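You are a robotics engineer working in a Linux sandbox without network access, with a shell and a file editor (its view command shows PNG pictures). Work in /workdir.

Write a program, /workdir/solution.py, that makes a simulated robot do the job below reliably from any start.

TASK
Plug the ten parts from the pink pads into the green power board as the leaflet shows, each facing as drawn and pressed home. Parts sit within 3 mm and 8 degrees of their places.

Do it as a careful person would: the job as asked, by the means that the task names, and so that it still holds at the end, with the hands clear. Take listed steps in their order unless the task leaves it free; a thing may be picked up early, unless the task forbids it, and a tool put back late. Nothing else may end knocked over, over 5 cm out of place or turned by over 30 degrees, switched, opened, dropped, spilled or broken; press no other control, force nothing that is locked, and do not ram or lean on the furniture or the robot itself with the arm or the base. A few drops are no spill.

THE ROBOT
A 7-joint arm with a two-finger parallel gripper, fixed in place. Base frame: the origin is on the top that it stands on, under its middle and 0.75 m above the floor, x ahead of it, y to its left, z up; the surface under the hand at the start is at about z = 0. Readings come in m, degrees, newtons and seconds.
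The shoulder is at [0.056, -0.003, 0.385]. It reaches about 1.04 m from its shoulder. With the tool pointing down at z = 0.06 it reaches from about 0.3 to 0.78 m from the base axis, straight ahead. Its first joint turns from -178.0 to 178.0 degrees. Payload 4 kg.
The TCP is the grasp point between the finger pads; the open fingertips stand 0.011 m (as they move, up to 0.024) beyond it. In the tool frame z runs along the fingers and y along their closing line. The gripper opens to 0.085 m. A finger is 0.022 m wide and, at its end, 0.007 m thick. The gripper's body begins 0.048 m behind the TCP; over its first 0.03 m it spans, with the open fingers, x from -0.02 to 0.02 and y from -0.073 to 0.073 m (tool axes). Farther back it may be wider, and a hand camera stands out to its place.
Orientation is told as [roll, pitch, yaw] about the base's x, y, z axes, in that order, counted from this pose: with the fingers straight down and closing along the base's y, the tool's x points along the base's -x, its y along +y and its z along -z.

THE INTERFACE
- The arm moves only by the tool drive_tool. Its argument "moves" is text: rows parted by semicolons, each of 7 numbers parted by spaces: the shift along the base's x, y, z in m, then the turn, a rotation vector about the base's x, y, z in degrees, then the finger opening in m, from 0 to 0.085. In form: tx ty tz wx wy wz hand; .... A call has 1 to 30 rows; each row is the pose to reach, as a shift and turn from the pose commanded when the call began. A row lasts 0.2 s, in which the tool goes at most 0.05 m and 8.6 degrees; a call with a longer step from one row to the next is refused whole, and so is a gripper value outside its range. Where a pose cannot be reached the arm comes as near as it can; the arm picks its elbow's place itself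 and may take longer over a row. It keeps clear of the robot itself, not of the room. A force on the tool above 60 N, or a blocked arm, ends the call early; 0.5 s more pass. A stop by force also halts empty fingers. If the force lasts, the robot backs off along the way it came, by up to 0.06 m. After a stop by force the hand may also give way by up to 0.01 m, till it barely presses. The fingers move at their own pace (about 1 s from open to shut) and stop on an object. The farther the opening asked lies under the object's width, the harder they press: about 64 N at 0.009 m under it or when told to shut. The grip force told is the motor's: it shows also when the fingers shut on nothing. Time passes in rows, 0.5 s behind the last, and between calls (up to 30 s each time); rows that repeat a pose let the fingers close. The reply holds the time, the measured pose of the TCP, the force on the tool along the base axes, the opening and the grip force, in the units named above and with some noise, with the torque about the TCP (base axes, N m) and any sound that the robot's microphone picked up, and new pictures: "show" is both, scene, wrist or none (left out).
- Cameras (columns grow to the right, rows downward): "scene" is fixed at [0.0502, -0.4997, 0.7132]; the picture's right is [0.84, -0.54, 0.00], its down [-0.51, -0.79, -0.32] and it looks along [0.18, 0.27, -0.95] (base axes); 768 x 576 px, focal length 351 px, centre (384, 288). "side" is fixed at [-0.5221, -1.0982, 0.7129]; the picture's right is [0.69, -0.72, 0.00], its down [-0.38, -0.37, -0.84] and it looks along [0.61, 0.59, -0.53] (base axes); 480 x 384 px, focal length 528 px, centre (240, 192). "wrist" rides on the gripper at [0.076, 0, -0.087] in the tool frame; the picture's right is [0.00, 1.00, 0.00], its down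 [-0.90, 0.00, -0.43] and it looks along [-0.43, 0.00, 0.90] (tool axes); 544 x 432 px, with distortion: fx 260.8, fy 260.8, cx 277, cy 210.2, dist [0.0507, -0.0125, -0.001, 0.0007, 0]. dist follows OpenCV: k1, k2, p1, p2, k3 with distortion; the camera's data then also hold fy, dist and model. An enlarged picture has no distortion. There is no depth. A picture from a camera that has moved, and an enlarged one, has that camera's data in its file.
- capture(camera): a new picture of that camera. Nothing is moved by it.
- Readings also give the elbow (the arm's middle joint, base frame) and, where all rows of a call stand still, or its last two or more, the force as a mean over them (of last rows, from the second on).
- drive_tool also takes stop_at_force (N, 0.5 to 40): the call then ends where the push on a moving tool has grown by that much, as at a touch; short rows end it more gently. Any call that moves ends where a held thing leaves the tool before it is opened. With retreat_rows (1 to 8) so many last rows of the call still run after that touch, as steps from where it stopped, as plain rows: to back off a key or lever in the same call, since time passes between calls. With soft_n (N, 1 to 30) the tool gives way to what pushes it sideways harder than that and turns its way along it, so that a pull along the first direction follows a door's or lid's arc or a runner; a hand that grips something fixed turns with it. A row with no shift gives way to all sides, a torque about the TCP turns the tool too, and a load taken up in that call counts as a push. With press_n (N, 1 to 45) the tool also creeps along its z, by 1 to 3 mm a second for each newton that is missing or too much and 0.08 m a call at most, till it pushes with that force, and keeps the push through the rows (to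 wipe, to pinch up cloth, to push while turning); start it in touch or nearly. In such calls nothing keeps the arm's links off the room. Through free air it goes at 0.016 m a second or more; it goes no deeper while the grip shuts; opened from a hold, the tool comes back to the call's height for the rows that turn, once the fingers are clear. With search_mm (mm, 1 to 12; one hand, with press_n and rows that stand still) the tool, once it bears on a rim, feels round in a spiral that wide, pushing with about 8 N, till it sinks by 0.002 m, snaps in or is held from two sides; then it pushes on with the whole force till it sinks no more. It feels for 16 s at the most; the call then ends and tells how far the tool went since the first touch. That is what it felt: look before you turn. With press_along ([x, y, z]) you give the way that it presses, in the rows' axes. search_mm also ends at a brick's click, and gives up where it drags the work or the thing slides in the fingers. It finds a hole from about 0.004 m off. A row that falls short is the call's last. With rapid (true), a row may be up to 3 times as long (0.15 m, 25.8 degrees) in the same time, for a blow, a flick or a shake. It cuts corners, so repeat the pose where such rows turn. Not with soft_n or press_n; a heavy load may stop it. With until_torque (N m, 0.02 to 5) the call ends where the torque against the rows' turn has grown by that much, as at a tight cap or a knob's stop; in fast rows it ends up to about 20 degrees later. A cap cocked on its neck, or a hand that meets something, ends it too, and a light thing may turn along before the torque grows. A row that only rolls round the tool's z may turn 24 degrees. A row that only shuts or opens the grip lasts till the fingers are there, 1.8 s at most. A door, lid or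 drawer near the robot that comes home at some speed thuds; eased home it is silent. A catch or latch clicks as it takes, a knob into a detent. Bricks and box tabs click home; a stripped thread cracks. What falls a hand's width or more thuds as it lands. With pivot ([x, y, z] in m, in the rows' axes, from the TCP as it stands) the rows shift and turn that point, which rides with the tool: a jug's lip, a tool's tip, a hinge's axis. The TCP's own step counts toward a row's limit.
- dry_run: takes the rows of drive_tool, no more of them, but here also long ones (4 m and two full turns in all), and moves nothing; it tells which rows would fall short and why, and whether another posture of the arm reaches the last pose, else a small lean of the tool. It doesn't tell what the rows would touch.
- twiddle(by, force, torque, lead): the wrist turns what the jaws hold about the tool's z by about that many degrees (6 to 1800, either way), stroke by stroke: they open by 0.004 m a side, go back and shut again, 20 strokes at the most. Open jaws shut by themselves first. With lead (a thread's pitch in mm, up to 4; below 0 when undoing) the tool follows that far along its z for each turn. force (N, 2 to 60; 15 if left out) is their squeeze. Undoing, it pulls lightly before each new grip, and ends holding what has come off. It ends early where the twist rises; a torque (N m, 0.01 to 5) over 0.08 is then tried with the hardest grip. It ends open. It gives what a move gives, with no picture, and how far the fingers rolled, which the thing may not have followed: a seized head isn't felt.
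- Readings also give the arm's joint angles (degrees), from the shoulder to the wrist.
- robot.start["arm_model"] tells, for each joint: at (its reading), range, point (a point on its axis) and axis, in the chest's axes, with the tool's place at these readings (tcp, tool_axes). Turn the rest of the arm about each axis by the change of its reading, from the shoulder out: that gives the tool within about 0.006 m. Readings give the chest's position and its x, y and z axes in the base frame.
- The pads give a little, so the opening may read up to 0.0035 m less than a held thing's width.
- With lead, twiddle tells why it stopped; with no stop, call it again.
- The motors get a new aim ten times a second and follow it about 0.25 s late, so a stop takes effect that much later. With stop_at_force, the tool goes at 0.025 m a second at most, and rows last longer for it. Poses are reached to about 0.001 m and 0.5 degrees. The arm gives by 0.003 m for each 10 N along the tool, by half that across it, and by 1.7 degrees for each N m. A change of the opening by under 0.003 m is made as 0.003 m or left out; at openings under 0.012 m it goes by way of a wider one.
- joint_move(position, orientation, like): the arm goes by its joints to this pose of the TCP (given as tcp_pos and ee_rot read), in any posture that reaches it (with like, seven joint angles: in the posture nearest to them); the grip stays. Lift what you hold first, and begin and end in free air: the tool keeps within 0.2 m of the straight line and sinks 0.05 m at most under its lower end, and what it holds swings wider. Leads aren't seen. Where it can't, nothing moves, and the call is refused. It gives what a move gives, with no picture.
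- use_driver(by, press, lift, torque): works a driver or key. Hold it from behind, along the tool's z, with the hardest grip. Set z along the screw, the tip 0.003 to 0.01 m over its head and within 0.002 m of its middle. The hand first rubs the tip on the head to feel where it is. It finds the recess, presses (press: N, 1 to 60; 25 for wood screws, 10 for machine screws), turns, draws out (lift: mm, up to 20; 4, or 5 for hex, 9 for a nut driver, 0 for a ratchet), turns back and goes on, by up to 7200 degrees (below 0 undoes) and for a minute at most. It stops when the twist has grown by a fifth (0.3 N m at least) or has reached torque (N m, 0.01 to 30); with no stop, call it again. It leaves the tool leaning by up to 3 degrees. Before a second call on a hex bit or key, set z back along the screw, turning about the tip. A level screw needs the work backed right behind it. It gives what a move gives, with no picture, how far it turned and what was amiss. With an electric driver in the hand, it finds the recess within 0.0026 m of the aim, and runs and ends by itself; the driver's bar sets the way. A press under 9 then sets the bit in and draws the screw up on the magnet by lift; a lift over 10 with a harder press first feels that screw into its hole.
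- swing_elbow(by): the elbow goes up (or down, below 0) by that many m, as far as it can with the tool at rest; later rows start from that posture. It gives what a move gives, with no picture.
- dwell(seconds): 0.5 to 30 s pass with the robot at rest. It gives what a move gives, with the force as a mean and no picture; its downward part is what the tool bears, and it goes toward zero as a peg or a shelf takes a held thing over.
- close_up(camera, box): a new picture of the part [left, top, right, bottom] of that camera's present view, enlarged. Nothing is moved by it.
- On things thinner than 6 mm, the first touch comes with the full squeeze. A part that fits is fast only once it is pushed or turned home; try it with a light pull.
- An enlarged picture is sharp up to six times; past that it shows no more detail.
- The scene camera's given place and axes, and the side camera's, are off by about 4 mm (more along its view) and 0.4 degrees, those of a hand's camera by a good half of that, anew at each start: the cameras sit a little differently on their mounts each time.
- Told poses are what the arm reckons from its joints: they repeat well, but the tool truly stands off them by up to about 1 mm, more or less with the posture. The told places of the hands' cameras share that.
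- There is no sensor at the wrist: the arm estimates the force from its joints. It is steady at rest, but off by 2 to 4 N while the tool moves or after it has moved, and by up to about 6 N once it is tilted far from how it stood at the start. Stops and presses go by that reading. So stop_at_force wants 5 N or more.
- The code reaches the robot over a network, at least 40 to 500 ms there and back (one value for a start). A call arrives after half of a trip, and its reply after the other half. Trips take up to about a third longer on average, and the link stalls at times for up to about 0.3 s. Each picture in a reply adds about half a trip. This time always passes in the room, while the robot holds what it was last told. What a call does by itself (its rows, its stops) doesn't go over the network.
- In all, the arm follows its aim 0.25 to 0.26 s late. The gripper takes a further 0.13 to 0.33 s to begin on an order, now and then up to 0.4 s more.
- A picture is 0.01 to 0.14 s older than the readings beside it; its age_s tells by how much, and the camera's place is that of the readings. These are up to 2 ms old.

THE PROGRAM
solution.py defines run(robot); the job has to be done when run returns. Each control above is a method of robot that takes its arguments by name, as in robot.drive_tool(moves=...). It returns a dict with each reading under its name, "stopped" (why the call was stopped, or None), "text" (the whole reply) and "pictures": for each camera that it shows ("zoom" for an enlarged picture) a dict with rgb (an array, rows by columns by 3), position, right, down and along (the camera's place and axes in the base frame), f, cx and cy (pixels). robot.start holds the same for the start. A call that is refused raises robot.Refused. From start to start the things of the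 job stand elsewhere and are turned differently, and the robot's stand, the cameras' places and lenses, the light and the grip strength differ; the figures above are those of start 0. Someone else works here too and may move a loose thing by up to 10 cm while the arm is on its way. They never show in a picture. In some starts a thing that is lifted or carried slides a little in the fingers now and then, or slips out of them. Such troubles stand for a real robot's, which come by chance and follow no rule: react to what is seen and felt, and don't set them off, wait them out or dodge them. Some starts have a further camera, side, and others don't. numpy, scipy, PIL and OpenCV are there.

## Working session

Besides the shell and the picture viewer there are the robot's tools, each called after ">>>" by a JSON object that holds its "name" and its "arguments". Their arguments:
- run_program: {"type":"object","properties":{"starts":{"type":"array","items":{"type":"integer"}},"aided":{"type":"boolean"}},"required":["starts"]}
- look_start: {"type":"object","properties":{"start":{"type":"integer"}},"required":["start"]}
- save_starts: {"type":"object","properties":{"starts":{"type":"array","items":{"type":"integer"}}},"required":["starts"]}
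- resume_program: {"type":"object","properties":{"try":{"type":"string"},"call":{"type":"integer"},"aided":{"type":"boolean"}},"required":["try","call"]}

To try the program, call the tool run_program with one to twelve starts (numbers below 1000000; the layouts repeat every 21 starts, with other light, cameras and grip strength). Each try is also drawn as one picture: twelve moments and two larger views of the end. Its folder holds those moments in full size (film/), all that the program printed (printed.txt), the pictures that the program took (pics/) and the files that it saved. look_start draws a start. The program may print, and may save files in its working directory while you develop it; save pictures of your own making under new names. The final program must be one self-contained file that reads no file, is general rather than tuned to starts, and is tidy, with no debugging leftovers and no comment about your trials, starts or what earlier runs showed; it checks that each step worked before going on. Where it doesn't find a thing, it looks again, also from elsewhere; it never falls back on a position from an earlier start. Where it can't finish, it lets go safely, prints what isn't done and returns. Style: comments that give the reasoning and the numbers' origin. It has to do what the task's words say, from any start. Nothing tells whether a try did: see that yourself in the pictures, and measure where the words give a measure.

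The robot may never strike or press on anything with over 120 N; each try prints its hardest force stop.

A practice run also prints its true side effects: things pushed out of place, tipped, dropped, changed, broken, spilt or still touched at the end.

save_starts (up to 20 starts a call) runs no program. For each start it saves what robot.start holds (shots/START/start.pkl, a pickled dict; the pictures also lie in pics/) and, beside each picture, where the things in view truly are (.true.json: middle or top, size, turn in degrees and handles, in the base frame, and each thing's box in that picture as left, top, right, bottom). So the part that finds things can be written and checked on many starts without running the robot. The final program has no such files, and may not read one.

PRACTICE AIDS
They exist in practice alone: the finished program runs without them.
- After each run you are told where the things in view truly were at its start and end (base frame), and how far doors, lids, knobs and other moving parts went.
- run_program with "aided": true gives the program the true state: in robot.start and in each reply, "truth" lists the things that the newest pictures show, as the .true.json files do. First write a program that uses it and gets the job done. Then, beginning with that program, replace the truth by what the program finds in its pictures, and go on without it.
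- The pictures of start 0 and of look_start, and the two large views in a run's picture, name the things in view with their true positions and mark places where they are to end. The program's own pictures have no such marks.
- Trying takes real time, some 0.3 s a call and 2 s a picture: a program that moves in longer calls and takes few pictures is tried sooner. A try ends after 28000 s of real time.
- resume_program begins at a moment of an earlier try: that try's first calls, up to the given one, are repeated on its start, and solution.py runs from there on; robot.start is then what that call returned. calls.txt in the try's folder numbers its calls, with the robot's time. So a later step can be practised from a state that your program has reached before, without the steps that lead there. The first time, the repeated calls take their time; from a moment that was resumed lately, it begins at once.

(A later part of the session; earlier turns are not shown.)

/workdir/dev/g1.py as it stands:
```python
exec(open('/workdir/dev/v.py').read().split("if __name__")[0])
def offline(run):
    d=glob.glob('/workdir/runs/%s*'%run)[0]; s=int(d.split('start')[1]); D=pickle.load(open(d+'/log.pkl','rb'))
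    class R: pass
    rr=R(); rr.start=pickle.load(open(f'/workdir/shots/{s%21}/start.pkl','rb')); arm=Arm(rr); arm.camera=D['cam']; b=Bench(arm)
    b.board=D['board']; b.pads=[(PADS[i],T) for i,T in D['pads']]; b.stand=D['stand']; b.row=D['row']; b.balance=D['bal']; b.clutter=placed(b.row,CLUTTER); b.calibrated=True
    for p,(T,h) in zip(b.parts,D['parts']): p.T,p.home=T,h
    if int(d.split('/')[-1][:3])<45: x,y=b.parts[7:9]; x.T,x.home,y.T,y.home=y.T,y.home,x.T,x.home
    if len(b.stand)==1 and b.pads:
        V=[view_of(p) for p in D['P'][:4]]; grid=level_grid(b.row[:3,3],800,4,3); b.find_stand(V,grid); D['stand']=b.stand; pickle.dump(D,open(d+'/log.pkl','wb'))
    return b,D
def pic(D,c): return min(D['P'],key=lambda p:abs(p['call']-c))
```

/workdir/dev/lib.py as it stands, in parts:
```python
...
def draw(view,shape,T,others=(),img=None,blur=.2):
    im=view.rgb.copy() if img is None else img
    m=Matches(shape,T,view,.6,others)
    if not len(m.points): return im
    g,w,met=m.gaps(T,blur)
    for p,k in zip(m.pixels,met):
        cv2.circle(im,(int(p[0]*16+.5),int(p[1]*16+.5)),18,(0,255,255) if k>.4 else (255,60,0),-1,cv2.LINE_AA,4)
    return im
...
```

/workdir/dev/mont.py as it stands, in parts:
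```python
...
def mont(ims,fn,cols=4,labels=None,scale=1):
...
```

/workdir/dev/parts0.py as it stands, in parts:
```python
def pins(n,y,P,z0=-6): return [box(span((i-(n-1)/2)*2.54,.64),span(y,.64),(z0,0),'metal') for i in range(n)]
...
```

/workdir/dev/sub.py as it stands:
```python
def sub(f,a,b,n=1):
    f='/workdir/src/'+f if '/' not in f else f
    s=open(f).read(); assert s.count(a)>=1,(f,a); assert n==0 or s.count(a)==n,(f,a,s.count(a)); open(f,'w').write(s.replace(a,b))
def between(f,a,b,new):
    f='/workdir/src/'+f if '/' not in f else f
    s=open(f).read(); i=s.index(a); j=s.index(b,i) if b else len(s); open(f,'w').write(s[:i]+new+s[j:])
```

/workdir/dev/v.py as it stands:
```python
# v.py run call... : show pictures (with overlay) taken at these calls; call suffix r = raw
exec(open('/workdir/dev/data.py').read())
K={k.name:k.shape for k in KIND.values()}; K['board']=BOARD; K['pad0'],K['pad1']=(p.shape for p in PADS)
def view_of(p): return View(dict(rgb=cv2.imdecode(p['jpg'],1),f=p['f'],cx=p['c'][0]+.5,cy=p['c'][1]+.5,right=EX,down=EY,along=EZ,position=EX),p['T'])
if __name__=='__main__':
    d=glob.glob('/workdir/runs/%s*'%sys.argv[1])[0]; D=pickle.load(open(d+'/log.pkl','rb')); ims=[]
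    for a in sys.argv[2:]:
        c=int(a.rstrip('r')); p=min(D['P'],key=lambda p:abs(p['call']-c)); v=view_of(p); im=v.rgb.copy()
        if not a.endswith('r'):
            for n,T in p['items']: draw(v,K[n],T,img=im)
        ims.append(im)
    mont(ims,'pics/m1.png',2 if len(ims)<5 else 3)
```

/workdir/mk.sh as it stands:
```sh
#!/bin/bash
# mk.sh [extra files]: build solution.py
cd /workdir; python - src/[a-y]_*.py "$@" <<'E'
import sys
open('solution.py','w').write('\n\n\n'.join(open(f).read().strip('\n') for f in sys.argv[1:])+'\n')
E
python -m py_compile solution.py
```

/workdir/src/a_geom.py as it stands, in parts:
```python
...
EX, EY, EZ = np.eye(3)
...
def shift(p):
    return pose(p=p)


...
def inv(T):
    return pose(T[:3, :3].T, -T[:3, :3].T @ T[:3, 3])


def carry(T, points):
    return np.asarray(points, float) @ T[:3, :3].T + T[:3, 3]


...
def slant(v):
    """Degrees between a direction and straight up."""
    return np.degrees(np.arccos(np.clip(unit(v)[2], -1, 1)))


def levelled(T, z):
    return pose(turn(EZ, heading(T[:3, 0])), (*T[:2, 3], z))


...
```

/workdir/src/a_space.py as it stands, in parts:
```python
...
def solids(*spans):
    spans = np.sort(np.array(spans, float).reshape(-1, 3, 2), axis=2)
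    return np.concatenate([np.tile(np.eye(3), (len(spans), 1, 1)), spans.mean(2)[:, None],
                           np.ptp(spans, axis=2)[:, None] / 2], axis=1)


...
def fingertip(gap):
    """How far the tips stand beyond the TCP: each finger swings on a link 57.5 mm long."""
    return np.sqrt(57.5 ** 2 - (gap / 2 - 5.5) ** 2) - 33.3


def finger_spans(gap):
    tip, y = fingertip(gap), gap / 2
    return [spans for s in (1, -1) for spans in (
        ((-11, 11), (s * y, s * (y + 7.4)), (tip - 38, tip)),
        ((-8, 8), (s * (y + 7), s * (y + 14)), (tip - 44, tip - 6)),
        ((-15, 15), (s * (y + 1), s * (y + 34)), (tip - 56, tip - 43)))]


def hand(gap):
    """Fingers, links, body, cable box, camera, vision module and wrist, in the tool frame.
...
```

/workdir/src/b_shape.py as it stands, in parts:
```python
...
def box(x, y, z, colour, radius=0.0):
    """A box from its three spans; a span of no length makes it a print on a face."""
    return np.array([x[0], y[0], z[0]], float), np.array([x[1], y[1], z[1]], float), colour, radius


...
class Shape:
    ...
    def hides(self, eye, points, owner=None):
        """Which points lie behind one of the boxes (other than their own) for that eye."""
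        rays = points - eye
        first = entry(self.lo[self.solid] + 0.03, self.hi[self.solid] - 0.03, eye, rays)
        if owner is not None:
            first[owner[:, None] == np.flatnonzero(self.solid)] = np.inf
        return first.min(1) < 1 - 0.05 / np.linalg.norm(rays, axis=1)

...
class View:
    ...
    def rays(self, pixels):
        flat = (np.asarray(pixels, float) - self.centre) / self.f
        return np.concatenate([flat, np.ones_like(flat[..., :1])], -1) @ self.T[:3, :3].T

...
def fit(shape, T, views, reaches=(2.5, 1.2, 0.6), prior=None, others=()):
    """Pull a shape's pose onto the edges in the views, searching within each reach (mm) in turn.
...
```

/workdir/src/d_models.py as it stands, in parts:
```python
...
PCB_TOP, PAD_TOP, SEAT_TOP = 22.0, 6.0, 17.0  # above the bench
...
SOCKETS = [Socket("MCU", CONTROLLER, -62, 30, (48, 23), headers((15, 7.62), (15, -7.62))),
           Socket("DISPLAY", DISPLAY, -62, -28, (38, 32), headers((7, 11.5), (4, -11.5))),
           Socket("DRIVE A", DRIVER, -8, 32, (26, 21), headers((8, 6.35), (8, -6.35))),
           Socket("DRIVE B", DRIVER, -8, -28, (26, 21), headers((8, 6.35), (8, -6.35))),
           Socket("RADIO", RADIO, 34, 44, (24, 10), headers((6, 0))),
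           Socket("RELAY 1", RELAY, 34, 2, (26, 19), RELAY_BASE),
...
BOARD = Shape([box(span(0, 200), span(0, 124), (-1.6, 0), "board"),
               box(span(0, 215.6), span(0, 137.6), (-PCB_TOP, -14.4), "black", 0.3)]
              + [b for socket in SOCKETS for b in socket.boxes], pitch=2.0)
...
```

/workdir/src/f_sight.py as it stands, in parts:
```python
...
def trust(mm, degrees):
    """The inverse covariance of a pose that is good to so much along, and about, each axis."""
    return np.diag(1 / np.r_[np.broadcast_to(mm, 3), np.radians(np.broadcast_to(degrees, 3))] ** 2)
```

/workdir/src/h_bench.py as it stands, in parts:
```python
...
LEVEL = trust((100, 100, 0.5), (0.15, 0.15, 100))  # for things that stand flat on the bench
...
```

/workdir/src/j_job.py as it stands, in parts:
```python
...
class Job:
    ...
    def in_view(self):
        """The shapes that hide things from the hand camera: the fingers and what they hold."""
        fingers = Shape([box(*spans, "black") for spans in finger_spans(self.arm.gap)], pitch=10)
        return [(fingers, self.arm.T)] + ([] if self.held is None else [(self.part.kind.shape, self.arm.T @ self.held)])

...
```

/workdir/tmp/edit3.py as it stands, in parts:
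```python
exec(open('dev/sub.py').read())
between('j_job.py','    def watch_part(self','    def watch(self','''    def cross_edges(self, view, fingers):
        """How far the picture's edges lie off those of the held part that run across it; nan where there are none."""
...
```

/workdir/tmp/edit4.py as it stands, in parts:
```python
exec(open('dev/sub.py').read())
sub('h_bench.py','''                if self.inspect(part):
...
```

View /workdir/pics/m1.png

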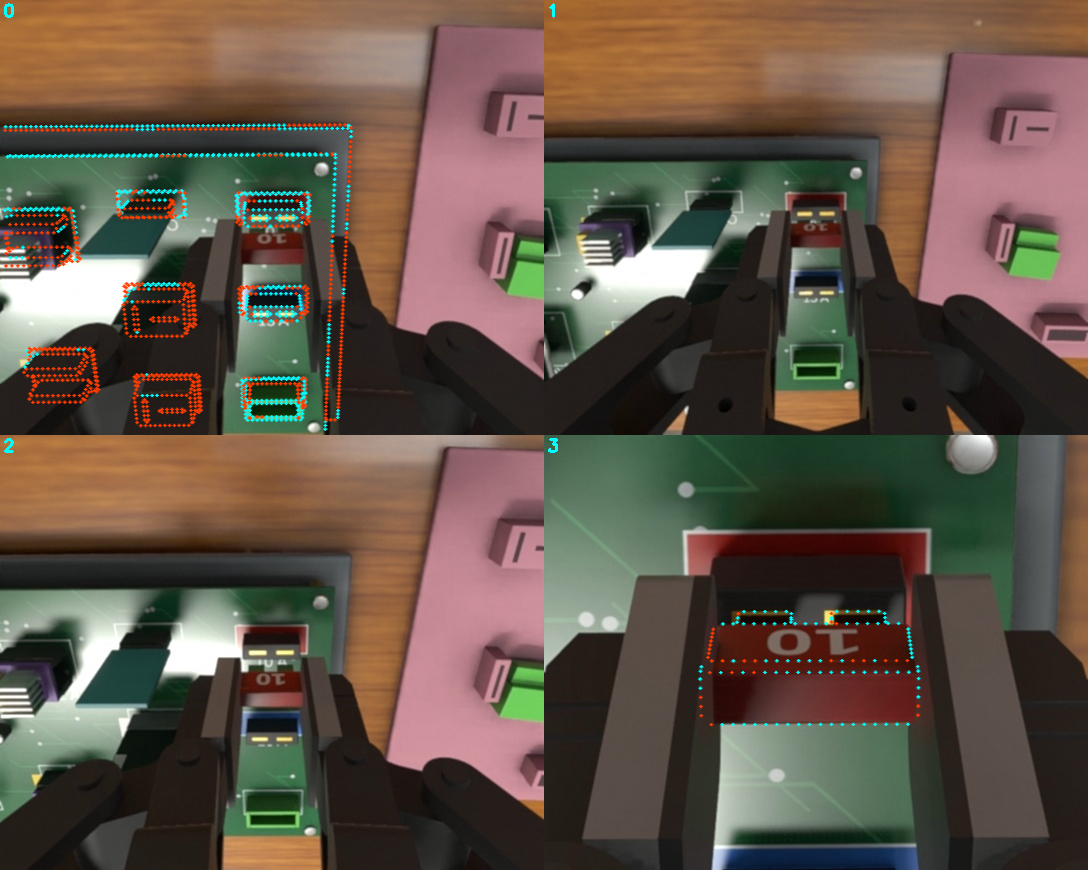

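```bash
cd /workdir && cat src/a_space.py && sed -n 1,229p src/b_shape.py
```

```text
# ----------------------------------------------------------------------------
# Solids: turned boxes, as arrays of (three axes, middle, half sizes), for clearances
# ----------------------------------------------------------------------------

def solids(*spans):
    spans = np.sort(np.array(spans, float).reshape(-1, 3, 2), axis=2)
    return np.concatenate([np.tile(np.eye(3), (len(spans), 1, 1)), spans.mean(2)[:, None],
                           np.ptp(spans, axis=2)[:, None] / 2], axis=1)


def placed(T, boxes):
    boxes = boxes.copy()
    boxes[:, :4] = boxes[:, :4] @ T[:3, :3].T
    boxes[:, 3] += T[:3, 3]
    return boxes


def clearance(A, B, shifts=np.zeros((1, 3)), enough=12.0):
    """Least gap between the solids A, moved by each shift, and the solids B; below 0 they overlap.

    The gap is the widest along the 15 axes that can part two boxes, and is told up to `enough`.
    """
    middle = shifts.mean(0)
    apart = A[:, None, 3] + middle - B[None, :, 3]
    outside = np.maximum(np.abs(np.einsum("abk,bik->abi", apart, B[:, :3])) - B[:, 4], 0)
    radius = np.linalg.norm(A[:, 4], axis=1) + np.linalg.norm(shifts - middle, axis=1).max()
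    i, j = np.nonzero(np.linalg.norm(outside, axis=2) < radius[:, None] + enough)
    a, b = A[i], B[j]
    crossed = unit(np.cross(a[:, :3, None], b[:, None, :3]).reshape(-1, 9, 3))
    axes = np.concatenate([a[:, :3], b[:, :3], crossed], axis=1)
    depth = sum((np.abs(axes @ c[:, :3].transpose(0, 2, 1)) * c[:, None, 4]).sum(2) for c in (a, b))
    depth[np.linalg.norm(axes, axis=2) < 0.5] = np.inf
    gaps = np.abs(axes @ (a[:, 3] - b[:, 3])[..., None] + axes @ shifts.T) - depth[..., None]
    return gaps.max(1).min(0, initial=enough)


def fingertip(gap):
    """How far the tips stand beyond the TCP: each finger swings on a link 57.5 mm long."""
    return np.sqrt(57.5 ** 2 - (gap / 2 - 5.5) ** 2) - 33.3


def finger_spans(gap):
    tip, y = fingertip(gap), gap / 2
    return [spans for s in (1, -1) for spans in (
        ((-11, 11), (s * y, s * (y + 7.4)), (tip - 38, tip)),
        ((-8, 8), (s * (y + 7), s * (y + 14)), (tip - 44, tip - 6)),
        ((-15, 15), (s * (y + 1), s * (y + 34)), (tip - 56, tip - 43)))]


def hand(gap):
    """Fingers, links, body, cable box, camera, vision module and wrist, in the tool frame.

    The sizes are read off square-on pictures; all but the fingers have about 4 mm to spare.
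    """
    tip, y = fingertip(gap), gap / 2
    return solids(*finger_spans(gap),
                  ((-23, 23), span(0, 2 * min(y + 49, 78)), (tip - 72, tip - 55)),
                  ((-24, 24), span(0, 132 + 0.3 * gap), (-104, tip - 70)),
                  ((-43, 43), (-46, 46), (-150, -99)),
                  ((-58, -28), (-24, 24), (-135, -81)),
                  ((60, 101), (-19, 19), (-130, -80)),
                  ((0, 88), (-54, 54), (-185, -128)),
                  ((-49, 49), (-49, 49), (-358, -150)))


# ----------------------------------------------------------------------------
# Shapes made of coloured boxes, and fitting their edges to pictures
# ----------------------------------------------------------------------------

def box(x, y, z, colour, radius=0.0):
    """A box from its three spans; a span of no length makes it a print on a face."""
    return np.array([x[0], y[0], z[0]], float), np.array([x[1], y[1], z[1]], float), colour, radius


def span(middle, length):
    return middle - length / 2, middle + length / 2


def entry(lo, hi, origin, rays):
    """For each ray and box, how many ray lengths from the origin it enters (inf: never)."""
    scale = (1 / np.where(np.abs(rays) < 1e-9, 1e-9, rays)).astype(np.float32)
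    near, far = np.float32(0), np.float32(np.inf)
    for k in range(3):
        a = np.float32(lo[:, k] - origin[k]) * scale[..., k, None]
        b = np.float32(hi[:, k] - origin[k]) * scale[..., k, None]
        near, far = np.maximum(near, np.minimum(a, b)), np.minimum(far, np.maximum(a, b))
    return np.where(near <= far, near, np.inf)


class Shape:
    def __init__(self, boxes, pitch=1.0):
        self.boxes = boxes
        self.lo, self.hi = (np.array([b[i] for b in boxes]) for i in (0, 1))
        self.solid = (self.hi - self.lo).min(1) > 0
        self.size = self.hi.max(0) - self.lo.min(0)
        self.middle = (self.hi.max(0) + self.lo.min(0)) / 2
        self.solids = solids(*np.dstack([self.lo, self.hi])[self.solid])
        self.corners = np.array([c for lo, hi in zip(self.lo[self.solid], self.hi[self.solid])
                                 for c in itertools.product(*zip(lo, hi))])
        rows = []
        for index, (lo, hi, colour, radius) in enumerate(boxes):
            for k, i, j in ((0, 1, 2), (1, 2, 0), (2, 0, 1)):
                count = int((hi[k] - lo[k]) / pitch + 0.27) * (colour != "text")  # lettering has no outline
                sides = [(-1, 1) if hi[a] > lo[a] else (0,) for a in (i, j)]
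                for si, sj in itertools.product(*sides):
                    n1, n2 = np.eye(3)[i] * si, np.eye(3)[j] * sj
                    core = (lo + hi) / 2 + (n1 + n2) * ((hi - lo) / 2 - radius)
                    for t in (np.arange(count) + 0.5) / max(count, 1) - 0.5:
                        rows.append(np.r_[core + np.eye(3)[k] * t * (hi[k] - lo[k] - 2 * radius),
                                          np.eye(3)[k], n1, n2, radius, index])
        rows = np.array(rows)
        self.core, self.way, self.n1, self.n2 = (rows[:, a:a + 3] for a in (0, 3, 6, 9))
        self.radius, self.owner = rows[:, 12:13], rows[:, 13].astype(int)
        # Prints are known to be lighter (+1) or darker (-1) than what surrounds them.
        light = np.array([1 if b[2] in ("white", "yellow") else -1 for b in boxes])
        self.tone = (light * ~self.solid)[self.owner]

    def hides(self, eye, points, owner=None):
        """Which points lie behind one of the boxes (other than their own) for that eye."""
        rays = points - eye
        first = entry(self.lo[self.solid] + 0.03, self.hi[self.solid] - 0.03, eye, rays)
        if owner is not None:
            first[owner[:, None] == np.flatnonzero(self.solid)] = np.inf
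        return first.min(1) < 1 - 0.05 / np.linalg.norm(rays, axis=1)

    def hit(self, eye, rays):
        """The first box along each ray, and how far it is (inf: none). Prints lie on top of their face."""
        far = entry(self.lo, self.hi, eye, rays)
        return (far * (1 - 1e-4 * ~self.solid)).argmin(-1), far.min(-1)

    def aspects(self):
        """For 400 directions of view: 90 points spread over what shows, their boxes, and the area."""
        z = np.linspace(-0.9975, 0.9975, 400)
        spiral = np.arange(400) * np.pi * (3 - np.sqrt(5))
        ways = np.c_[np.sqrt(1 - z * z) * np.cos(spiral), np.sqrt(1 - z * z) * np.sin(spiral), z]
        scatter = (np.arange(500)[:, None] * [0.7548777, 0.5698403]) % 1  # fills a square evenly
        points, boxes, areas = [], [], []
        for way in ways:
            across = unit(np.cross(way, EZ))
            plane = np.array([across, np.cross(way, across)])
            flat = (self.corners - self.middle) @ plane.T
            eye = self.middle + 1000 * way
            rays = self.middle + (flat.min(0) + scatter * np.ptp(flat, axis=0)) @ plane - eye
            first, far = self.hit(eye, rays)
            shown = np.flatnonzero(np.isfinite(far))
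            some = np.resize(shown, 90)
            points.append(eye + rays[some] * far[some, None] - self.middle)
            boxes.append(first[some])
            areas.append(np.ptp(flat, axis=0).prod() * len(shown) / len(rays))
        return np.float32(ways), np.float32(points), np.array(boxes), np.array(areas)

    def edges(self, eye):
        """Points on all edges as they appear from the eye, and which of them show."""
        sight = eye - self.core
        f1, f2 = (sight * self.n1).sum(1) > 0, (sight * self.n2).sum(1) > 0
        # A rounded edge appears at its crest between two seen faces, else where the sight grazes it.
        crest = unit(self.n1 + self.n2)
        graze = unit(np.cross(self.way, sight))
        graze *= np.sign((graze * crest).sum(1, keepdims=True))
        points = self.core + self.radius * np.where((f1 & f2)[:, None], crest, graze)
        shown = f1 | f2 | ~self.solid[self.owner]
        shown[shown] = ~self.hides(eye, points[shown], self.owner[shown])
        return points, shown


class View:
    """One picture, undistorted, with its camera's pose T (right, down, along)."""

    def __init__(self, picture, T=None):
        self.rgb, self.f = np.ascontiguousarray(picture["rgb"], np.uint8), picture["f"]
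        self.centre = np.array([picture["cx"], picture["cy"]]) - 0.5
        if picture.get("dist") is not None:
            K = np.array([[self.f, 0, self.centre[0]], [0, self.f, self.centre[1]], [0, 0, 1]])
            self.rgb = cv2.undistort(self.rgb, K, np.array(picture["dist"], float))
        axes = np.array([picture[k] for k in ("right", "down", "along")], float).T
        self.T = pose(squared_up(axes), 1000 * np.array(picture["position"], float)) if T is None else T
        self.size = np.array(self.rgb.shape[1::-1])
        # Colour gradients as a tensor, relative to the brightness so that shaded edges count too.
        soft = cv2.GaussianBlur(self.rgb.astype(np.float32), (0, 0), 1.0)
        level = cv2.GaussianBlur(soft.mean(2), (0, 0), 2.0)[..., None] + 40
        gx, gy = (cv2.Sobel(soft, cv2.CV_32F, a, 1 - a, scale=1 / 8) / level for a in (1, 0))
        self.tensor = np.dstack([(gx * gx).sum(2), (gx * gy).sum(2), (gy * gy).sum(2)])
        self.slope = np.dstack([gx.sum(2), gy.sum(2)])

    def project(self, points):
        c = carry(inv(self.T), points)
        return self.f * c[..., :2] / np.maximum(c[..., 2:], 1) + self.centre

    def rays(self, pixels):
        flat = (np.asarray(pixels, float) - self.centre) / self.f
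        return np.concatenate([flat, np.ones_like(flat[..., :1])], -1) @ self.T[:3, :3].T

    def on_level(self, pixels, z):
        rays = self.rays(pixels)
        return self.T[:3, 3] + rays * (z - self.T[2, 3]) / np.minimum(rays[..., 2:], -1e-3)

    def inside(self, pixels, border=0):
        return ((pixels >= border) & (pixels <= self.size - 1 - border)).all(-1)


def sample(image, pixels):
    return cv2.remap(image, np.float32(pixels), None, cv2.INTER_LINEAR)


class Matches:
    """For each visible edge point of a shape, the picture's four best edges along its normal."""

    def __init__(self, shape, T, view, reach, others=()):
        eye = view.T[:3, 3]
        points, shown = shape.edges(carry(inv(T), eye))
        world = carry(T, points)
        shown &= view.inside(view.project(world), 4)
        for other, where in others:
            back = inv(where)
            shown[shown] = ~other.hides(carry(back, eye), carry(back, world[shown]))
        self.view, self.index = view, np.flatnonzero(shown)
        self.points, world = points[shown], world[shown]
        self.pixels = view.project(world)
        self.grain = np.maximum(carry(inv(view.T), world)[:, 2], 1) / view.f  # mm per pixel
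        along = view.project(world + shape.way[shown] @ T[:3, :3].T) - self.pixels
        # Foreshortened edges crowd their points; weigh them by their length in the picture.
        self.length = np.minimum(np.linalg.norm(along, axis=1) * self.grain, 1)
        along = unit(along)
        self.normal = along[:, ::-1] * [1, -1]
        self.offset = self.strength = np.zeros((0, 4))
        if not len(world):
            return
        most = int(np.clip(reach / np.median(self.grain), 4, 40))
        steps = np.arange(-most - 1, most + 2)
        line = self.pixels[:, None] + steps[:, None] * self.normal[:, None]
        J = sum(sample(view.tensor, line + s * along[:, None]) for s in (-2, 0, 2)) / 3
        nx, ny = self.normal[:, :1], self.normal[:, 1:]
        across = J[..., 0] * nx * nx + 2 * J[..., 1] * nx * ny + J[..., 2] * ny * ny
        # Edges that run more than about 25 degrees off the expected way cancel out here.
        value = np.sqrt(np.maximum(across - 4 * (J[..., 0] + J[..., 2] - across), 0))
        outward = view.project(world + 0.1 * (shape.n1 + shape.n2)[shown] @ T[:3, :3].T) - self.pixels
        rise = self.normal * (-shape.tone[shown] * (outward * self.normal).sum(1))[:, None]
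        value *= (sample(view.slope, line) * rise[:, None]).sum(2) >= 0
        a, b, c = value[:, :-2], value[:, 1:-1], value[:, 2:]
        peak = np.where((b > a) & (b >= c), b, 0)
        place = steps[1:-1] + np.clip((c - a) / (2 * np.maximum(2 * b - a - c, 1e-9)), -0.5, 0.5)
        strength = peak ** 2 / (peak ** 2 + 0.025 ** 2)  # camera grain stays under 0.01
        best = np.argsort(-strength * (1 - 0.5 * np.abs(place) / most), axis=1)[:, :4]
        self.offset = np.take_along_axis(place, best, 1)
        self.strength = np.take_along_axis(strength, best, 1)

    def gaps(self, T, blur):
        """Gap (mm) from each point to its likely edge, its weight, and how well an edge is met."""
        moved = ((self.view.project(carry(T, self.points)) - self.pixels) * self.normal).sum(1)
        gap = (self.offset - moved[:, None]) * self.grain[:, None]
        blur = np.maximum(blur, 0.8 * self.grain)[:, None]
        near = self.strength * np.exp(-0.5 * (gap / blur) ** 2)
        total = near.sum(1)
        return ((near * gap).sum(1) / (total + 1e-9), self.length * total / (total + 0.25),
                near.max(1, initial=0))

    def slopes(self, T):
        """How each point moves along its normal (mm) as T is nudged."""
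        arm = self.points @ T[:3, :3].T
        c = carry(inv(self.view.T), arm + T[:3, 3])
        pull = np.c_[self.normal, -(self.normal * c[:, :2]).sum(1) / c[:, 2]] @ self.view.T[:3, :3].T
        return np.c_[pull, np.cross(arm, pull)]


def fit(shape, T, views, reaches=(2.5, 1.2, 0.6), prior=None, others=()):
    """Pull a shape's pose onto the edges in the views, searching within each reach (mm) in turn.

    prior is a pose and its 6 x 6 inverse covariance. Returns the pose and the share of the visible
    edges that were met.
    """
    # The tool stands off its told pose differently in each posture, so each of several views may slip.
    slips, give = np.zeros((len(views), 3)), 0.3 if len(views) > 1 else 0.01
    stiffness = np.diag([0.3] * 3 + [30] * 3 + [give ** -2] * slips.size)  # the first six only damp
    for reach in reaches:
        found = [Matches(shape, shift(slip) @ T, view, reach, others) for view, slip in zip(views, slips)]
        for blur in reach * np.array([0.5, 0.4, 0.3, 0.25, 0.2]):
            H, g = stiffness.copy(), np.r_[np.zeros(6), -slips.ravel() / give ** 2]
            for m, slip, own in zip(found, slips, np.eye(len(views))):
                gap, weight, _ = m.gaps(shift(slip) @ T, blur)
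                J = m.slopes(T)
                J = np.c_[J, np.kron(own, J[:, :3])]
                # Neighbouring points err alike, so each counts as if it were good to 0.3 mm only.
                H += J.T * weight @ J / 0.3 ** 2
                g += J.T @ (weight * gap) / 0.3 ** 2
            if prior is not None:
                H[:6, :6] += prior[1]
                g[:6] += prior[1] @ difference(prior[0], T)
            step = np.linalg.solve(H, g)
            T, slips = nudged(T, step[:6]), slips + step[6:].reshape(-1, 3)
    met = sum((m.gaps(shift(slip) @ T, 0.2)[2] * m.length).sum() for m, slip in zip(found, slips))
    return T, met / (sum(m.length.sum() for m in found) + 5)
```

```bash
cd /workdir && cat > dev/q2.py <<'E'
exec(open('/workdir/dev/g1.py').read())
def occl(gap):
    tip,y=fingertip(gap),gap/2
    return Shape([box(*s,'black') for s in finger_spans(gap)]+[box(*sp,'black') for s in (1,-1) for sp in [((-14,14),sorted((s*(y+8),s*(y+52))),(tip-64,tip-44)),((-20,20),sorted((s*(y-3),s*(y+25))),(tip-75,tip-50))]],pitch=10)
ims=[]
for run,calls in (('049_start277',(474,621)),('049_start260',(100,200,330,420))):
    b,D=offline(run)
    for c in calls:
        P=[p for p in D['P'] if p['tag']=='board' or p['call']==c]
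        p=min(P,key=lambda p:abs(p['call']-c)); v=view_of(p); im=v.rgb.copy()
        px=np.stack(np.meshgrid(np.arange(0,544,6),np.arange(0,432,6)),-1).reshape(-1,2)
        Ti=inv(p['tool']); pts=carry(Ti,v.T[:3,3]+300*v.rays(px)); eye=carry(Ti,v.T[:3,3])
        old=Shape([box(*s,'black') for s in finger_spans(p['gap'])],pitch=10).hides(eye,pts)
        new=occl(p['gap']).hides(eye,pts)
        for q,o,n in zip(px,old,new):
            if o or n: cv2.circle(im,tuple(int(a) for a in q),1,(0,255,255) if o else (255,0,0),-1)
        ims.append(im); print(p['call'],p['gap'])
mont(ims,'pics/m1.png',3)
E
python dev/q2.py
```

```text
474 18.9
621 18.9
96 45.1
227 11.2
330 4.8
410 27.599999999999998
```

View /workdir/pics/m1.png

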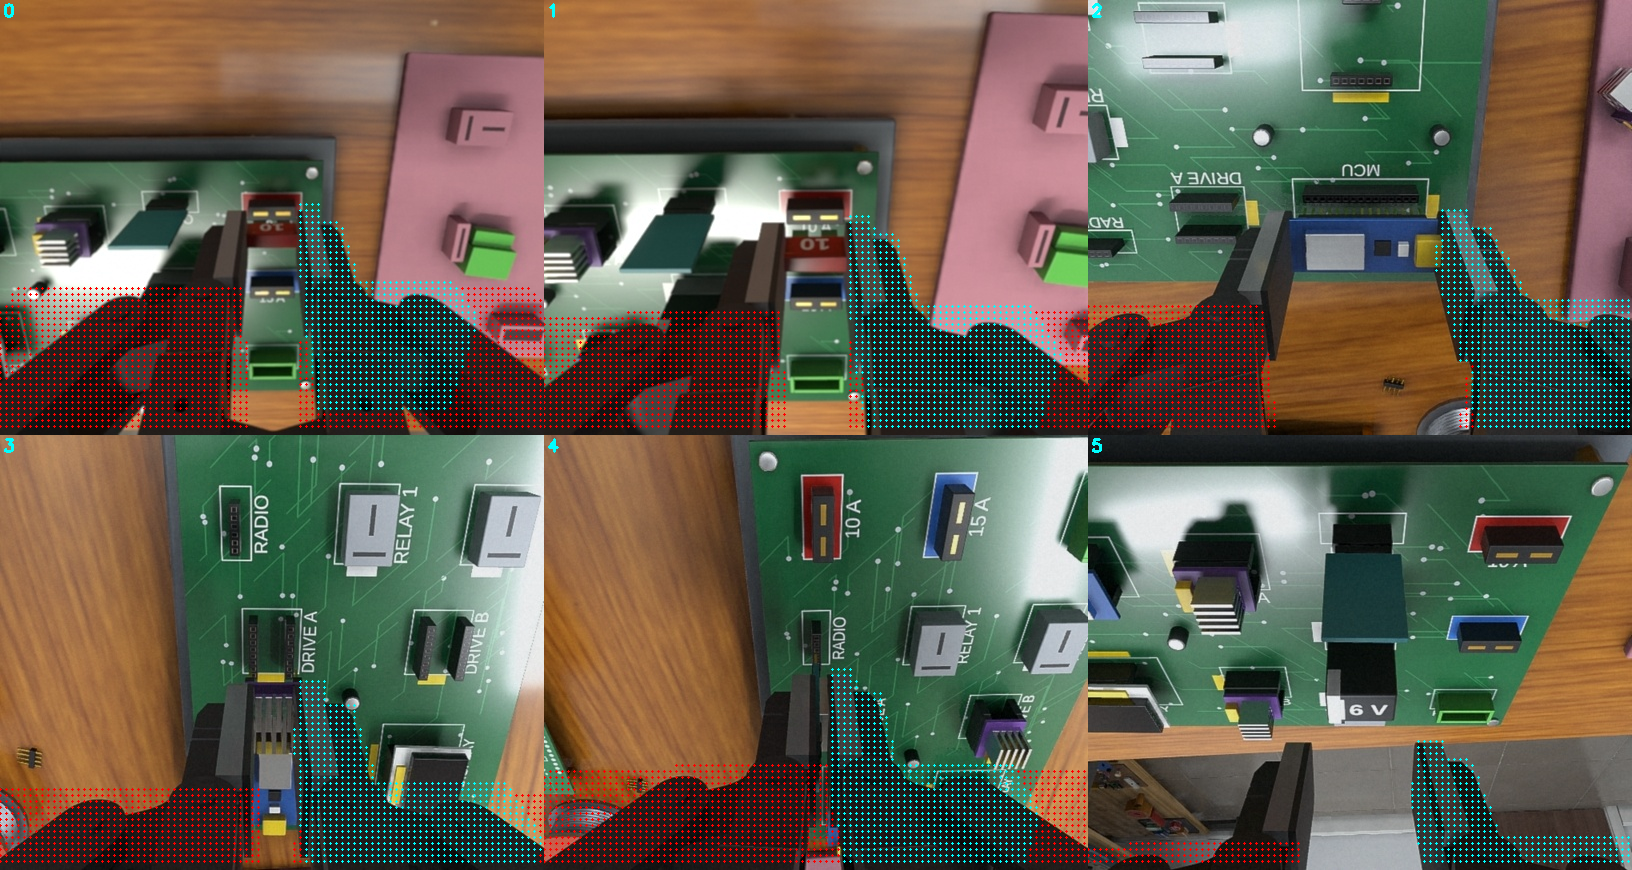

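```bash
cd /workdir && cat > dev/e1.py <<'E'
exec(open('dev/sub.py').read())
sub('j_job.py','''        """The shapes that hide things from the hand camera: the fingers and what they hold."""
        fingers = Shape([box(*spans, "black") for spans in finger_spans(self.arm.gap)], pitch=10)
''','''        """The shapes that hide things from the hand camera: the fingers with their links, and what they hold."""
        fingers = Shape([box(*np.c_[middle - half, middle + half], "black") for *_, middle, half in hand(self.arm.gap)[:7]], pitch=50)
''')
between('a_space.py','def finger_spans(gap):','def hand(gap):','')
sub('a_space.py','''    return solids(*finger_spans(gap),
''','''    fingers = [spans for s in (1, -1) for spans in (
        ((-11, 11), (s * y, s * (y + 7.4)), (tip - 38, tip)),
        ((-8, 8), (s * (y + 7), s * (y + 14)), (tip - 44, tip - 6)),
        ((-15, 15), (s * (y + 1), s * (y + 34)), (tip - 56, tip - 43)))]
    return solids(*fingers,
''')
E
cp -r src keep/src_049b; grep -n finger_spans src/*.py dev/hook.py; python dev/e1.py; ./mk.sh; cat > dev/q2.py <<'E'
exec(open('/workdir/dev/g1.py').read())
def occl(gap,n=7):
    return Shape([box(*np.c_[m-h,m+h],'black') for *_,m,h in hand(gap)[:n]],pitch=50)
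if __name__=='__main__':
  ims=[]
  for run,calls in (('049_start277',(474,621)),('049_start260',(100,227))):
    b,D=offline(run)
    for c in calls:
        P=[p for p in D['P'] if p['tag']=='board' or p['call']==c]
        p=min(P,key=lambda p:abs(p['call']-c)); v=view_of(p); im=v.rgb.copy()
        px=np.stack(np.meshgrid(np.arange(0,544,6),np.arange(0,432,6)),-1).reshape(-1,2)
        Ti=inv(p['tool']); pts=carry(Ti,v.T[:3,3]+300*v.rays(px)); eye=carry(Ti,v.T[:3,3])
        old=occl(p['gap'],6).hides(eye,pts)
        new=occl(p['gap']).hides(eye,pts)
        for q,o,n in zip(px,old,new):
            if o or n: cv2.circle(im,tuple(int(a) for a in q),1,(0,255,255) if o else (255,0,0),-1)
        ims.append(im); print(p['call'],p['gap'])
  mont(ims,'pics/m1.png',2)
E
python dev/q2.py
```

```text
src/a_space.py:42:def finger_spans(gap):
src/a_space.py:56:    return solids(*finger_spans(gap),
src/j_job.py:23:        fingers = Shape([box(*spans, "black") for spans in finger_spans(self.arm.gap)], pitch=10)
474 18.9
621 18.9
96 45.1
227 11.2
```

View /workdir/pics/m1.png

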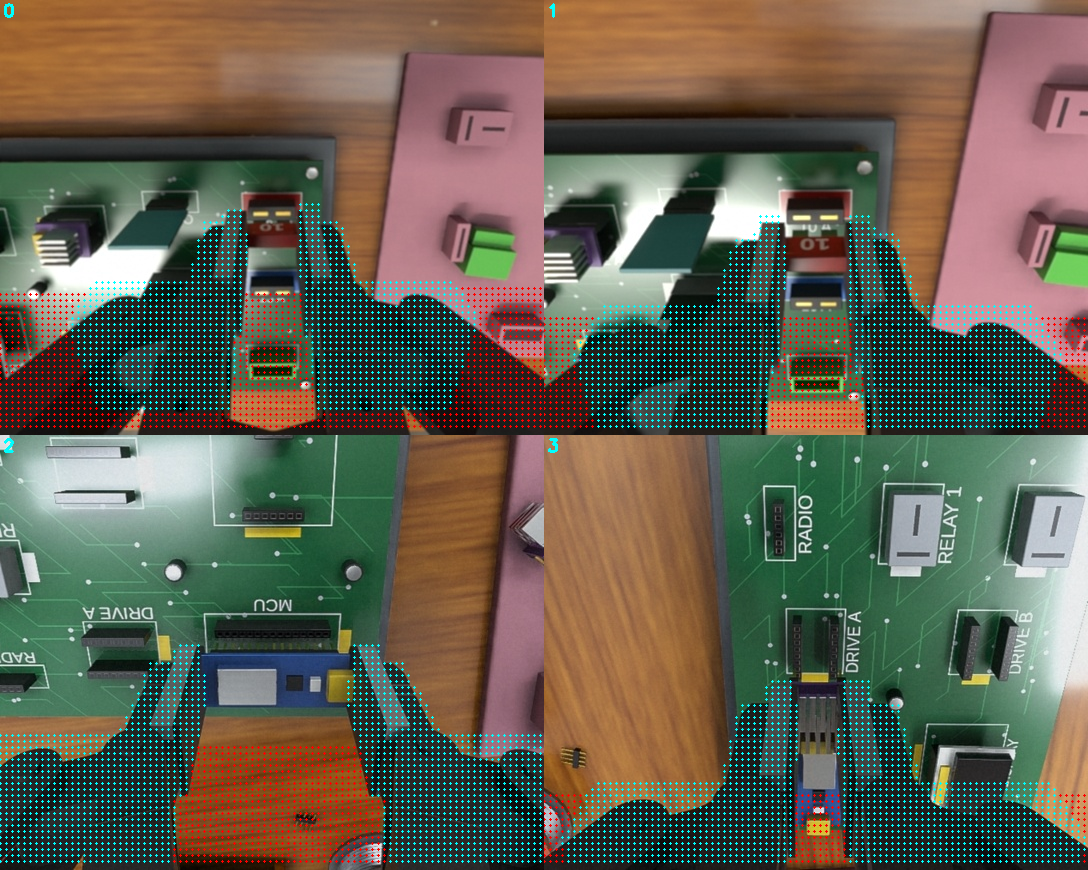

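```bash
cd /workdir && grep -n "hand(self.arm.gap)" src/j_job.py && cat > dev/q3.py <<'E'
exec(open('/workdir/dev/g1.py').read())
def occl(gap,mode):
    H=hand(gap); L=[np.c_[m-h,m+h] for *_,m,h in H]
    if mode==0: L=L[:3]
    elif mode==1: L=L[:6]
    else:
        a=L[6].copy(); a[1,0]=gap/2; b=L[6].copy(); b[1,1]=-gap/2; L=L[:6]+[a,b]
    return Shape([box(*s,'black') for s in L],pitch=50)
if __name__=='__main__':
  S=[];E=[]
  for d in sorted(glob.glob('/workdir/runs/049*')):
    b,D=offline(d.split('/')[-1]); held=None; done=set(); order=[]
    for p in D['P']:
        if p['tag']=='held': held=(p['items'][0][0],inv(p['tool'])@p['items'][0][1]); 
        if p['tag']=='home': done.add(p['items'][0][0])
        if p['tag']=='board' and held and p['gap']<K[held[0]].size.max()+1:
            T=p['items'][0][1]; v=view_of(p); row=[]; Ts=[]
            for mode in range(3):
                others=[(occl(p['gap'],mode),p['tool']),(K[held[0]],p['tool']@held[1])]+[(s.kind.shape,T@s.home) for s in SOCKETS if s.kind.name in done]
                U,sh=fit(BOARD,T,[v],(2,1.2,.6),(levelled(T,PCB_TOP),LEVEL),others); row.append(sh); Ts.append(U)
            h=[s.home[:3,3] for s in SOCKETS if s.kind.name==held[0]][0]
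            S.append(row); E.append([np.linalg.norm((carry(U,h)-carry(Ts[0],h))[:2]) for U in Ts])
  S=np.array(S);E=np.array(E); print(len(S)); print(np.percentile(S,[0,2,10,50],axis=0).round(2)); print(np.percentile(E,[50,90,100],axis=0).round(2))
E
python dev/q3.py
```

```text
23:        fingers = Shape([box(*np.c_[middle - half, middle + half], "black") for *_, middle, half in hand(self.arm.gap)[:7]], pitch=50)
181
[[0.35 0.41 0.42]
 [0.38 0.46 0.46]
 [0.47 0.53 0.53]
 [0.6  0.65 0.65]]
[[0.   0.   0.01]
 [0.   0.02 0.02]
 [0.   0.1  0.1 ]]
```

```bash
cd /workdir && sed -i 's/hand(self.arm.gap)\[:7\]/hand(self.arm.gap)[:6]/; s/the fingers with their links, and what they hold/the fingers and what they hold/' src/j_job.py && ./mk.sh && cat > dev/q4.py <<'E'
exec(open('/workdir/dev/q3.py').read().split("\nif __"+"name__")[0])
import re
for d in sorted(glob.glob('/workdir/runs/04[89]*')):
    b,D=offline(d.split('/')[-1]); held=None; done=set(); T=None; prev=None
    log=open(d+'/log.txt').read(); stuck={int(m) for m in re.findall(r'\[(\d+)\] STUCK',log)}
    no=[int(m) for m in re.findall(r'\[(\d+)\]\s+PUSH.* no ',log)]
    for p in D['P']:
        if p['tag']=='held': held=(p['items'][0][0],inv(p['tool'])@p['items'][0][1]); 
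        if p['tag']=='home': done.add(p['items'][0][0])
        if p['tag']=='board': T=p['items'][0][1]
        if p['tag']=='' and any(0<p['call']-c<=3 for c in no) and p['gap']>1:
            v=view_of(p); out=[]; pins=(p['tool']@held[1])[:3,3]
            for pl in (0,1):
              others=[(occl(p['gap'],1),p['tool']),(K[held[0]],p['tool']@held[1])]+[(s.kind.shape,T@s.home) for s in SOCKETS if s.kind.name in done]*pl
              for S in (T,shift(6.4*EZ)@T):
                U,sh=fit(BOARD,S,[v],(4,2,1),(S,trust(3,3)),others); out.append('%.2f %5.1f'%(sh,carry(U@inv(T),pins)[2]-pins[2]))
            print(d[-3:],p['call'],held[0][:6].ljust(6),' | '.join(out),'STUCK'*(p['call'] in stuck))
E
python dev/q4.py
```

```text
252 438 red fu 0.52   0.3 | 0.37   3.8 | 0.57   0.3 | 0.40   3.9 
255 162 driver 0.44   0.0 | 0.29   3.4 | 0.52  -0.0 | 0.32   3.1 
256 279 driver 0.59  -0.4 | 0.48   1.9 | 0.62  -0.4 | 0.53   1.0 
256 606 relay  0.54  -0.2 | 0.38   2.0 | 0.60  -0.2 | 0.46   1.3 
256 705 relay  0.48   0.2 | 0.39   2.5 | 0.55   0.2 | 0.47   2.5 
256 716 relay  0.50  -0.0 | 0.51  -0.0 | 0.60   0.1 | 0.52   2.4 
256 731 relay  0.48   0.0 | 0.41   2.4 | 0.58   0.0 | 0.47   2.4 
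256 742 relay  0.49  -0.4 | 0.48  -0.4 | 0.60  -0.3 | 0.50   1.8 
256 1087 blue f 0.58   0.1 | 0.56   0.2 | 0.67   0.1 | 0.66   0.1 
260 613 blue f 0.49   0.3 | 0.28   4.6 | 0.57   0.3 | 0.31   4.8 
261 231 driver 0.54  -0.1 | 0.54  -0.1 | 0.62  -0.1 | 0.62  -0.1 
261 246 driver 0.54  -0.0 | 0.54  -0.0 | 0.62  -0.0 | 0.62  -0.0 
261 258 driver 0.53  -0.2 | 0.54  -0.2 | 0.61  -0.2 | 0.61  -0.2 
261 271 driver 0.54  -0.0 | 0.54  -0.1 | 0.60  -0.1 | 0.61  -0.1 
261 488 red fu 0.43   0.2 | 0.42   0.5 | 0.49   0.3 | 0.46   0.4 
263 191 driver 0.54  -0.1 | 0.36   1.8 | 0.65  -0.1 | 0.44   1.3 
264 543 blue f 0.50   0.3 | 0.36   1.1 | 0.58   0.3 | 0.46   0.6 
264 558 blue f 0.50  -0.1 | 0.31   1.6 | 0.58  -0.1 | 0.41   0.9 
264 576 blue f 0.49  -0.4 | 0.27   5.5 | 0.58  -0.4 | 0.31   5.7 
264 876 blue f 0.50   0.3 | 0.38   1.0 | 0.61   0.4 | 0.50  -0.1 
264 888 blue f 0.46  -0.2 | 0.35   0.5 | 0.61  -0.4 | 0.51  -0.3 
264 901 blue f 0.46   0.4 | 0.40   0.5 | 0.61   0.2 | 0.53   0.2 
264 914 blue f 0.47   0.3 | 0.42   0.2 | 0.61   0.0 | 0.53   0.2 
264 926 blue f 0.45   0.2 | 0.34   2.4 | 0.62   0.2 | 0.45   0.3 
277 447 red fu 0.41   0.2 | 0.30   6.1 | 0.44   0.1 | 0.32   6.3 
277 461 red fu 0.40   0.5 | 0.31   4.6 | 0.43   0.4 | 0.32   4.8 
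277 474 red fu 0.40   2.8 | 0.33   3.6 | 0.43   2.9 | 0.34   3.4 STUCK
```

```bash
cd /workdir && grep -c STUCK runs/04[5-9]*/log.txt | grep -v ":0"; cat > dev/q5.py <<'E'
exec(open('/workdir/dev/q3.py').read().split("\nif __"+"name__")[0])
import re
for d in sorted(glob.glob('/workdir/runs/04[6-9]*')):
    log=open(d+'/log.txt').read(); stuck={int(m) for m in re.findall(r'\[(\d+)\] STUCK',log)}
    if not stuck: continue
    b,D=offline(d.split('/')[-1]); T=None
    for i,p in enumerate(D['P']):
        if p['tag']=='board': T=p['items'][0][1]
        if p['call'] in stuck:
            v=view_of(p); pins=carry(p['tool'],24*EZ); out=[]
            shape,W=min([(q.shape,U) for q,U in b.pads]+[(BOARD,T)]*(T is not None),key=lambda a:np.linalg.norm((a[1][:3,3]-pins)[:2]))
            h=8 if shape is BOARD else 15
            others=[(occl(p['gap'],1),p['tool'])]
            for S,re_,pr in ((W,(4,2,1),trust(3,3)),(W,(4,2,1),LEVEL),(shift(.8*h*EZ)@W,(4,2,1),trust(3,3)),(shift(.8*h*EZ)@W,(8,4,2,1),trust(3,6))):
                U,sh=fit(shape,S,[v],re_,(S,pr),others); out.append('%.2f %5.1f %4.1f'%(sh,carry(U@inv(W),pins)[2]-pins[2],slant(U[:3,2])))
            print(d[-3:],p['call'],'B' if shape is BOARD else 'P',' | '.join(out))
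E
python dev/q5.py
```

```text
runs/047_start251/log.txt:1
runs/047_start257/log.txt:2
runs/048_start252/log.txt:1
runs/048_start253/log.txt:2
runs/048_start254/log.txt:2
runs/048_start255/log.txt:3
runs/048_start256/log.txt:1
runs/049_start260/log.txt:3
runs/049_start262/log.txt:12
runs/049_start263/log.txt:3
runs/049_start264/log.txt:2
runs/049_start277/log.txt:2
251 272 P 0.61  14.3  6.1 | 0.30   6.6  1.5 | 0.29  10.5  2.2 | 0.61  14.3  6.1
257 51 P 0.30   4.0  3.4 | 0.33   0.2  0.5 | 0.44   5.6 10.9 | 0.45   6.4 10.5
257 501 P 0.30   6.9  1.2 | 0.28   6.1  0.6 | 0.53  14.5  3.7 | 0.71  14.5  5.1
252 460 B 0.28   0.7  1.1 | 0.28   0.9  0.7 | 0.43  11.2  3.2 | 0.43  10.5  2.9
253 300 P 0.52  14.0  6.2 | 0.29   5.0  0.4 | 0.37  14.2  1.0 | 0.53  14.0  6.2
253 303 P 0.56  13.6  5.7 | 0.32   4.7  0.6 | 0.36  13.3  1.7 | 0.28   7.5  7.3
254 53 P 0.45   0.3  0.8 | 0.45   0.1  0.4 | 0.43   8.7  7.0 | 0.43   8.6  7.0
254 56 P 0.41   2.7  2.9 | 0.45  -0.5  0.1 | 0.50   8.4  6.5 | 0.45  11.7  7.4
255 238 P 0.39   7.3  3.3 | 0.42   7.1  1.1 | 0.68  14.2  5.0 | 0.68  14.2  5.0
255 241 P 0.36   6.2  3.3 | 0.34   3.3  0.5 | 0.69  14.8  3.1 | 0.69  14.8  3.1
255 244 P 0.68  14.6  6.2 | 0.35   7.4  0.7 | 0.45  15.6  1.2 | 0.69  14.6  6.2
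256 57 P 0.22   4.9  3.7 | 0.24  -0.1  0.5 | 0.29   5.2  5.0 | 0.32   5.2  7.4
260 51 P 0.54   0.1  0.8 | 0.53  -0.2  0.4 | 0.51   8.5  9.1 | 0.50   8.7  9.3
260 54 P 0.49   0.1  0.5 | 0.50  -0.2  0.3 | 0.53  12.4  8.2 | 0.50  12.0  8.8
260 57 P 0.52  -0.4  1.6 | 0.53  -0.2  0.5 | 0.53  12.3  8.7 | 0.53  12.3  8.8
262 55 P 0.52   1.7  4.8 | 0.45  -0.0  0.5 | 0.50  11.8  7.6 | 0.48  11.6  9.8
262 58 P 0.44   3.2  4.2 | 0.39   0.7  1.0 | 0.50  11.6  7.6 | 0.49  11.6  7.6
262 273 P 0.20  -4.1  5.9 | 0.24   2.2  0.6 | 0.49  15.2  4.4 | 0.64  14.6  5.0
262 276 P 0.19  -0.8  1.3 | 0.17   0.2  0.7 | 0.65  15.1  3.2 | 0.65  15.1  3.2
262 279 P 0.18  -4.4  3.1 | 0.22   1.5  0.3 | 0.37  17.8  6.7 | 0.64  14.9  6.4
262 282 P 0.27   5.9  1.9 | 0.23   4.1  0.5 | 0.65  14.4  1.0 | 0.65  14.4  1.0
262 285 P 0.18  -2.2  2.4 | 0.17   1.6  0.2 | 0.33  18.0  6.6 | 0.60  15.3  6.8
262 337 P 0.36   9.0  1.2 | 0.28   8.0  0.5 | 0.50  15.1  4.8 | 0.65  13.9  4.9
262 340 P 0.16   2.6  1.3 | 0.18   0.5  0.1 | 0.67  14.4  3.2 | 0.67  14.4  3.2
262 343 P 0.27   4.7  1.6 | 0.23   2.6  0.7 | 0.37  18.0  7.1 | 0.64  14.8  6.5
262 346 P 0.27   6.1  2.0 | 0.25   3.9  0.2 | 0.64  14.8  1.3 | 0.64  14.8  1.3
262 349 P 0.24   2.0  2.0 | 0.24   2.9  0.6 | 0.46  16.1  6.3 | 0.61  15.0  6.6
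263 55 P 0.53   0.4  0.8 | 0.52   0.1  0.5 | 0.54   8.5  7.5 | 0.50   8.7  9.0
263 278 P 0.31   7.3  2.1 | 0.28   5.8  0.7 | 0.48  14.6  4.7 | 0.65  13.7  5.0
263 281 P 0.26   5.4  2.2 | 0.24   2.8  0.4 | 0.65  14.7  3.2 | 0.65  14.7  3.2
264 49 P 0.43   0.4  0.9 | 0.44   0.0  0.4 | 0.45   8.4  7.9 | 0.46   8.4  8.6
264 52 P 0.42   0.2  0.7 | 0.43  -0.2  0.3 | 0.50   8.5  7.4 | 0.50   8.4  7.2
277 474 B 0.40   2.8  1.0 | 0.38   1.4  0.3 | 0.32   3.6  3.3 | 0.26   2.0  5.0
277 830 B 0.35   3.0  0.9 | 0.35   2.6  0.6 | 0.32   1.9  3.4 | 0.36   3.0  0.9
```

```bash
cd /workdir && cat > dev/q6.py <<'E'
exec(open('/workdir/dev/q3.py').read().split("\nif __"+"name__")[0])
ims=[]
for run,c in (('049_start260',54),('049_start262',58),('047_start257',51),('048_start256',57),('049_start264',52),('048_start254',56)):
    b,D=offline(run); p=pic(D,c); v=view_of(p); im=v.rgb.copy(); pins=carry(p['tool'],24*EZ)
    shape,W=min([(q.shape,U) for q,U in b.pads],key=lambda a:np.linalg.norm((a[1][:3,3]-pins)[:2]))
    draw(v,shape,W,img=im); ims.append(im)
mont(ims,'pics/m1.png',3)
E
python dev/q6.py
```

```text
(no output)
```

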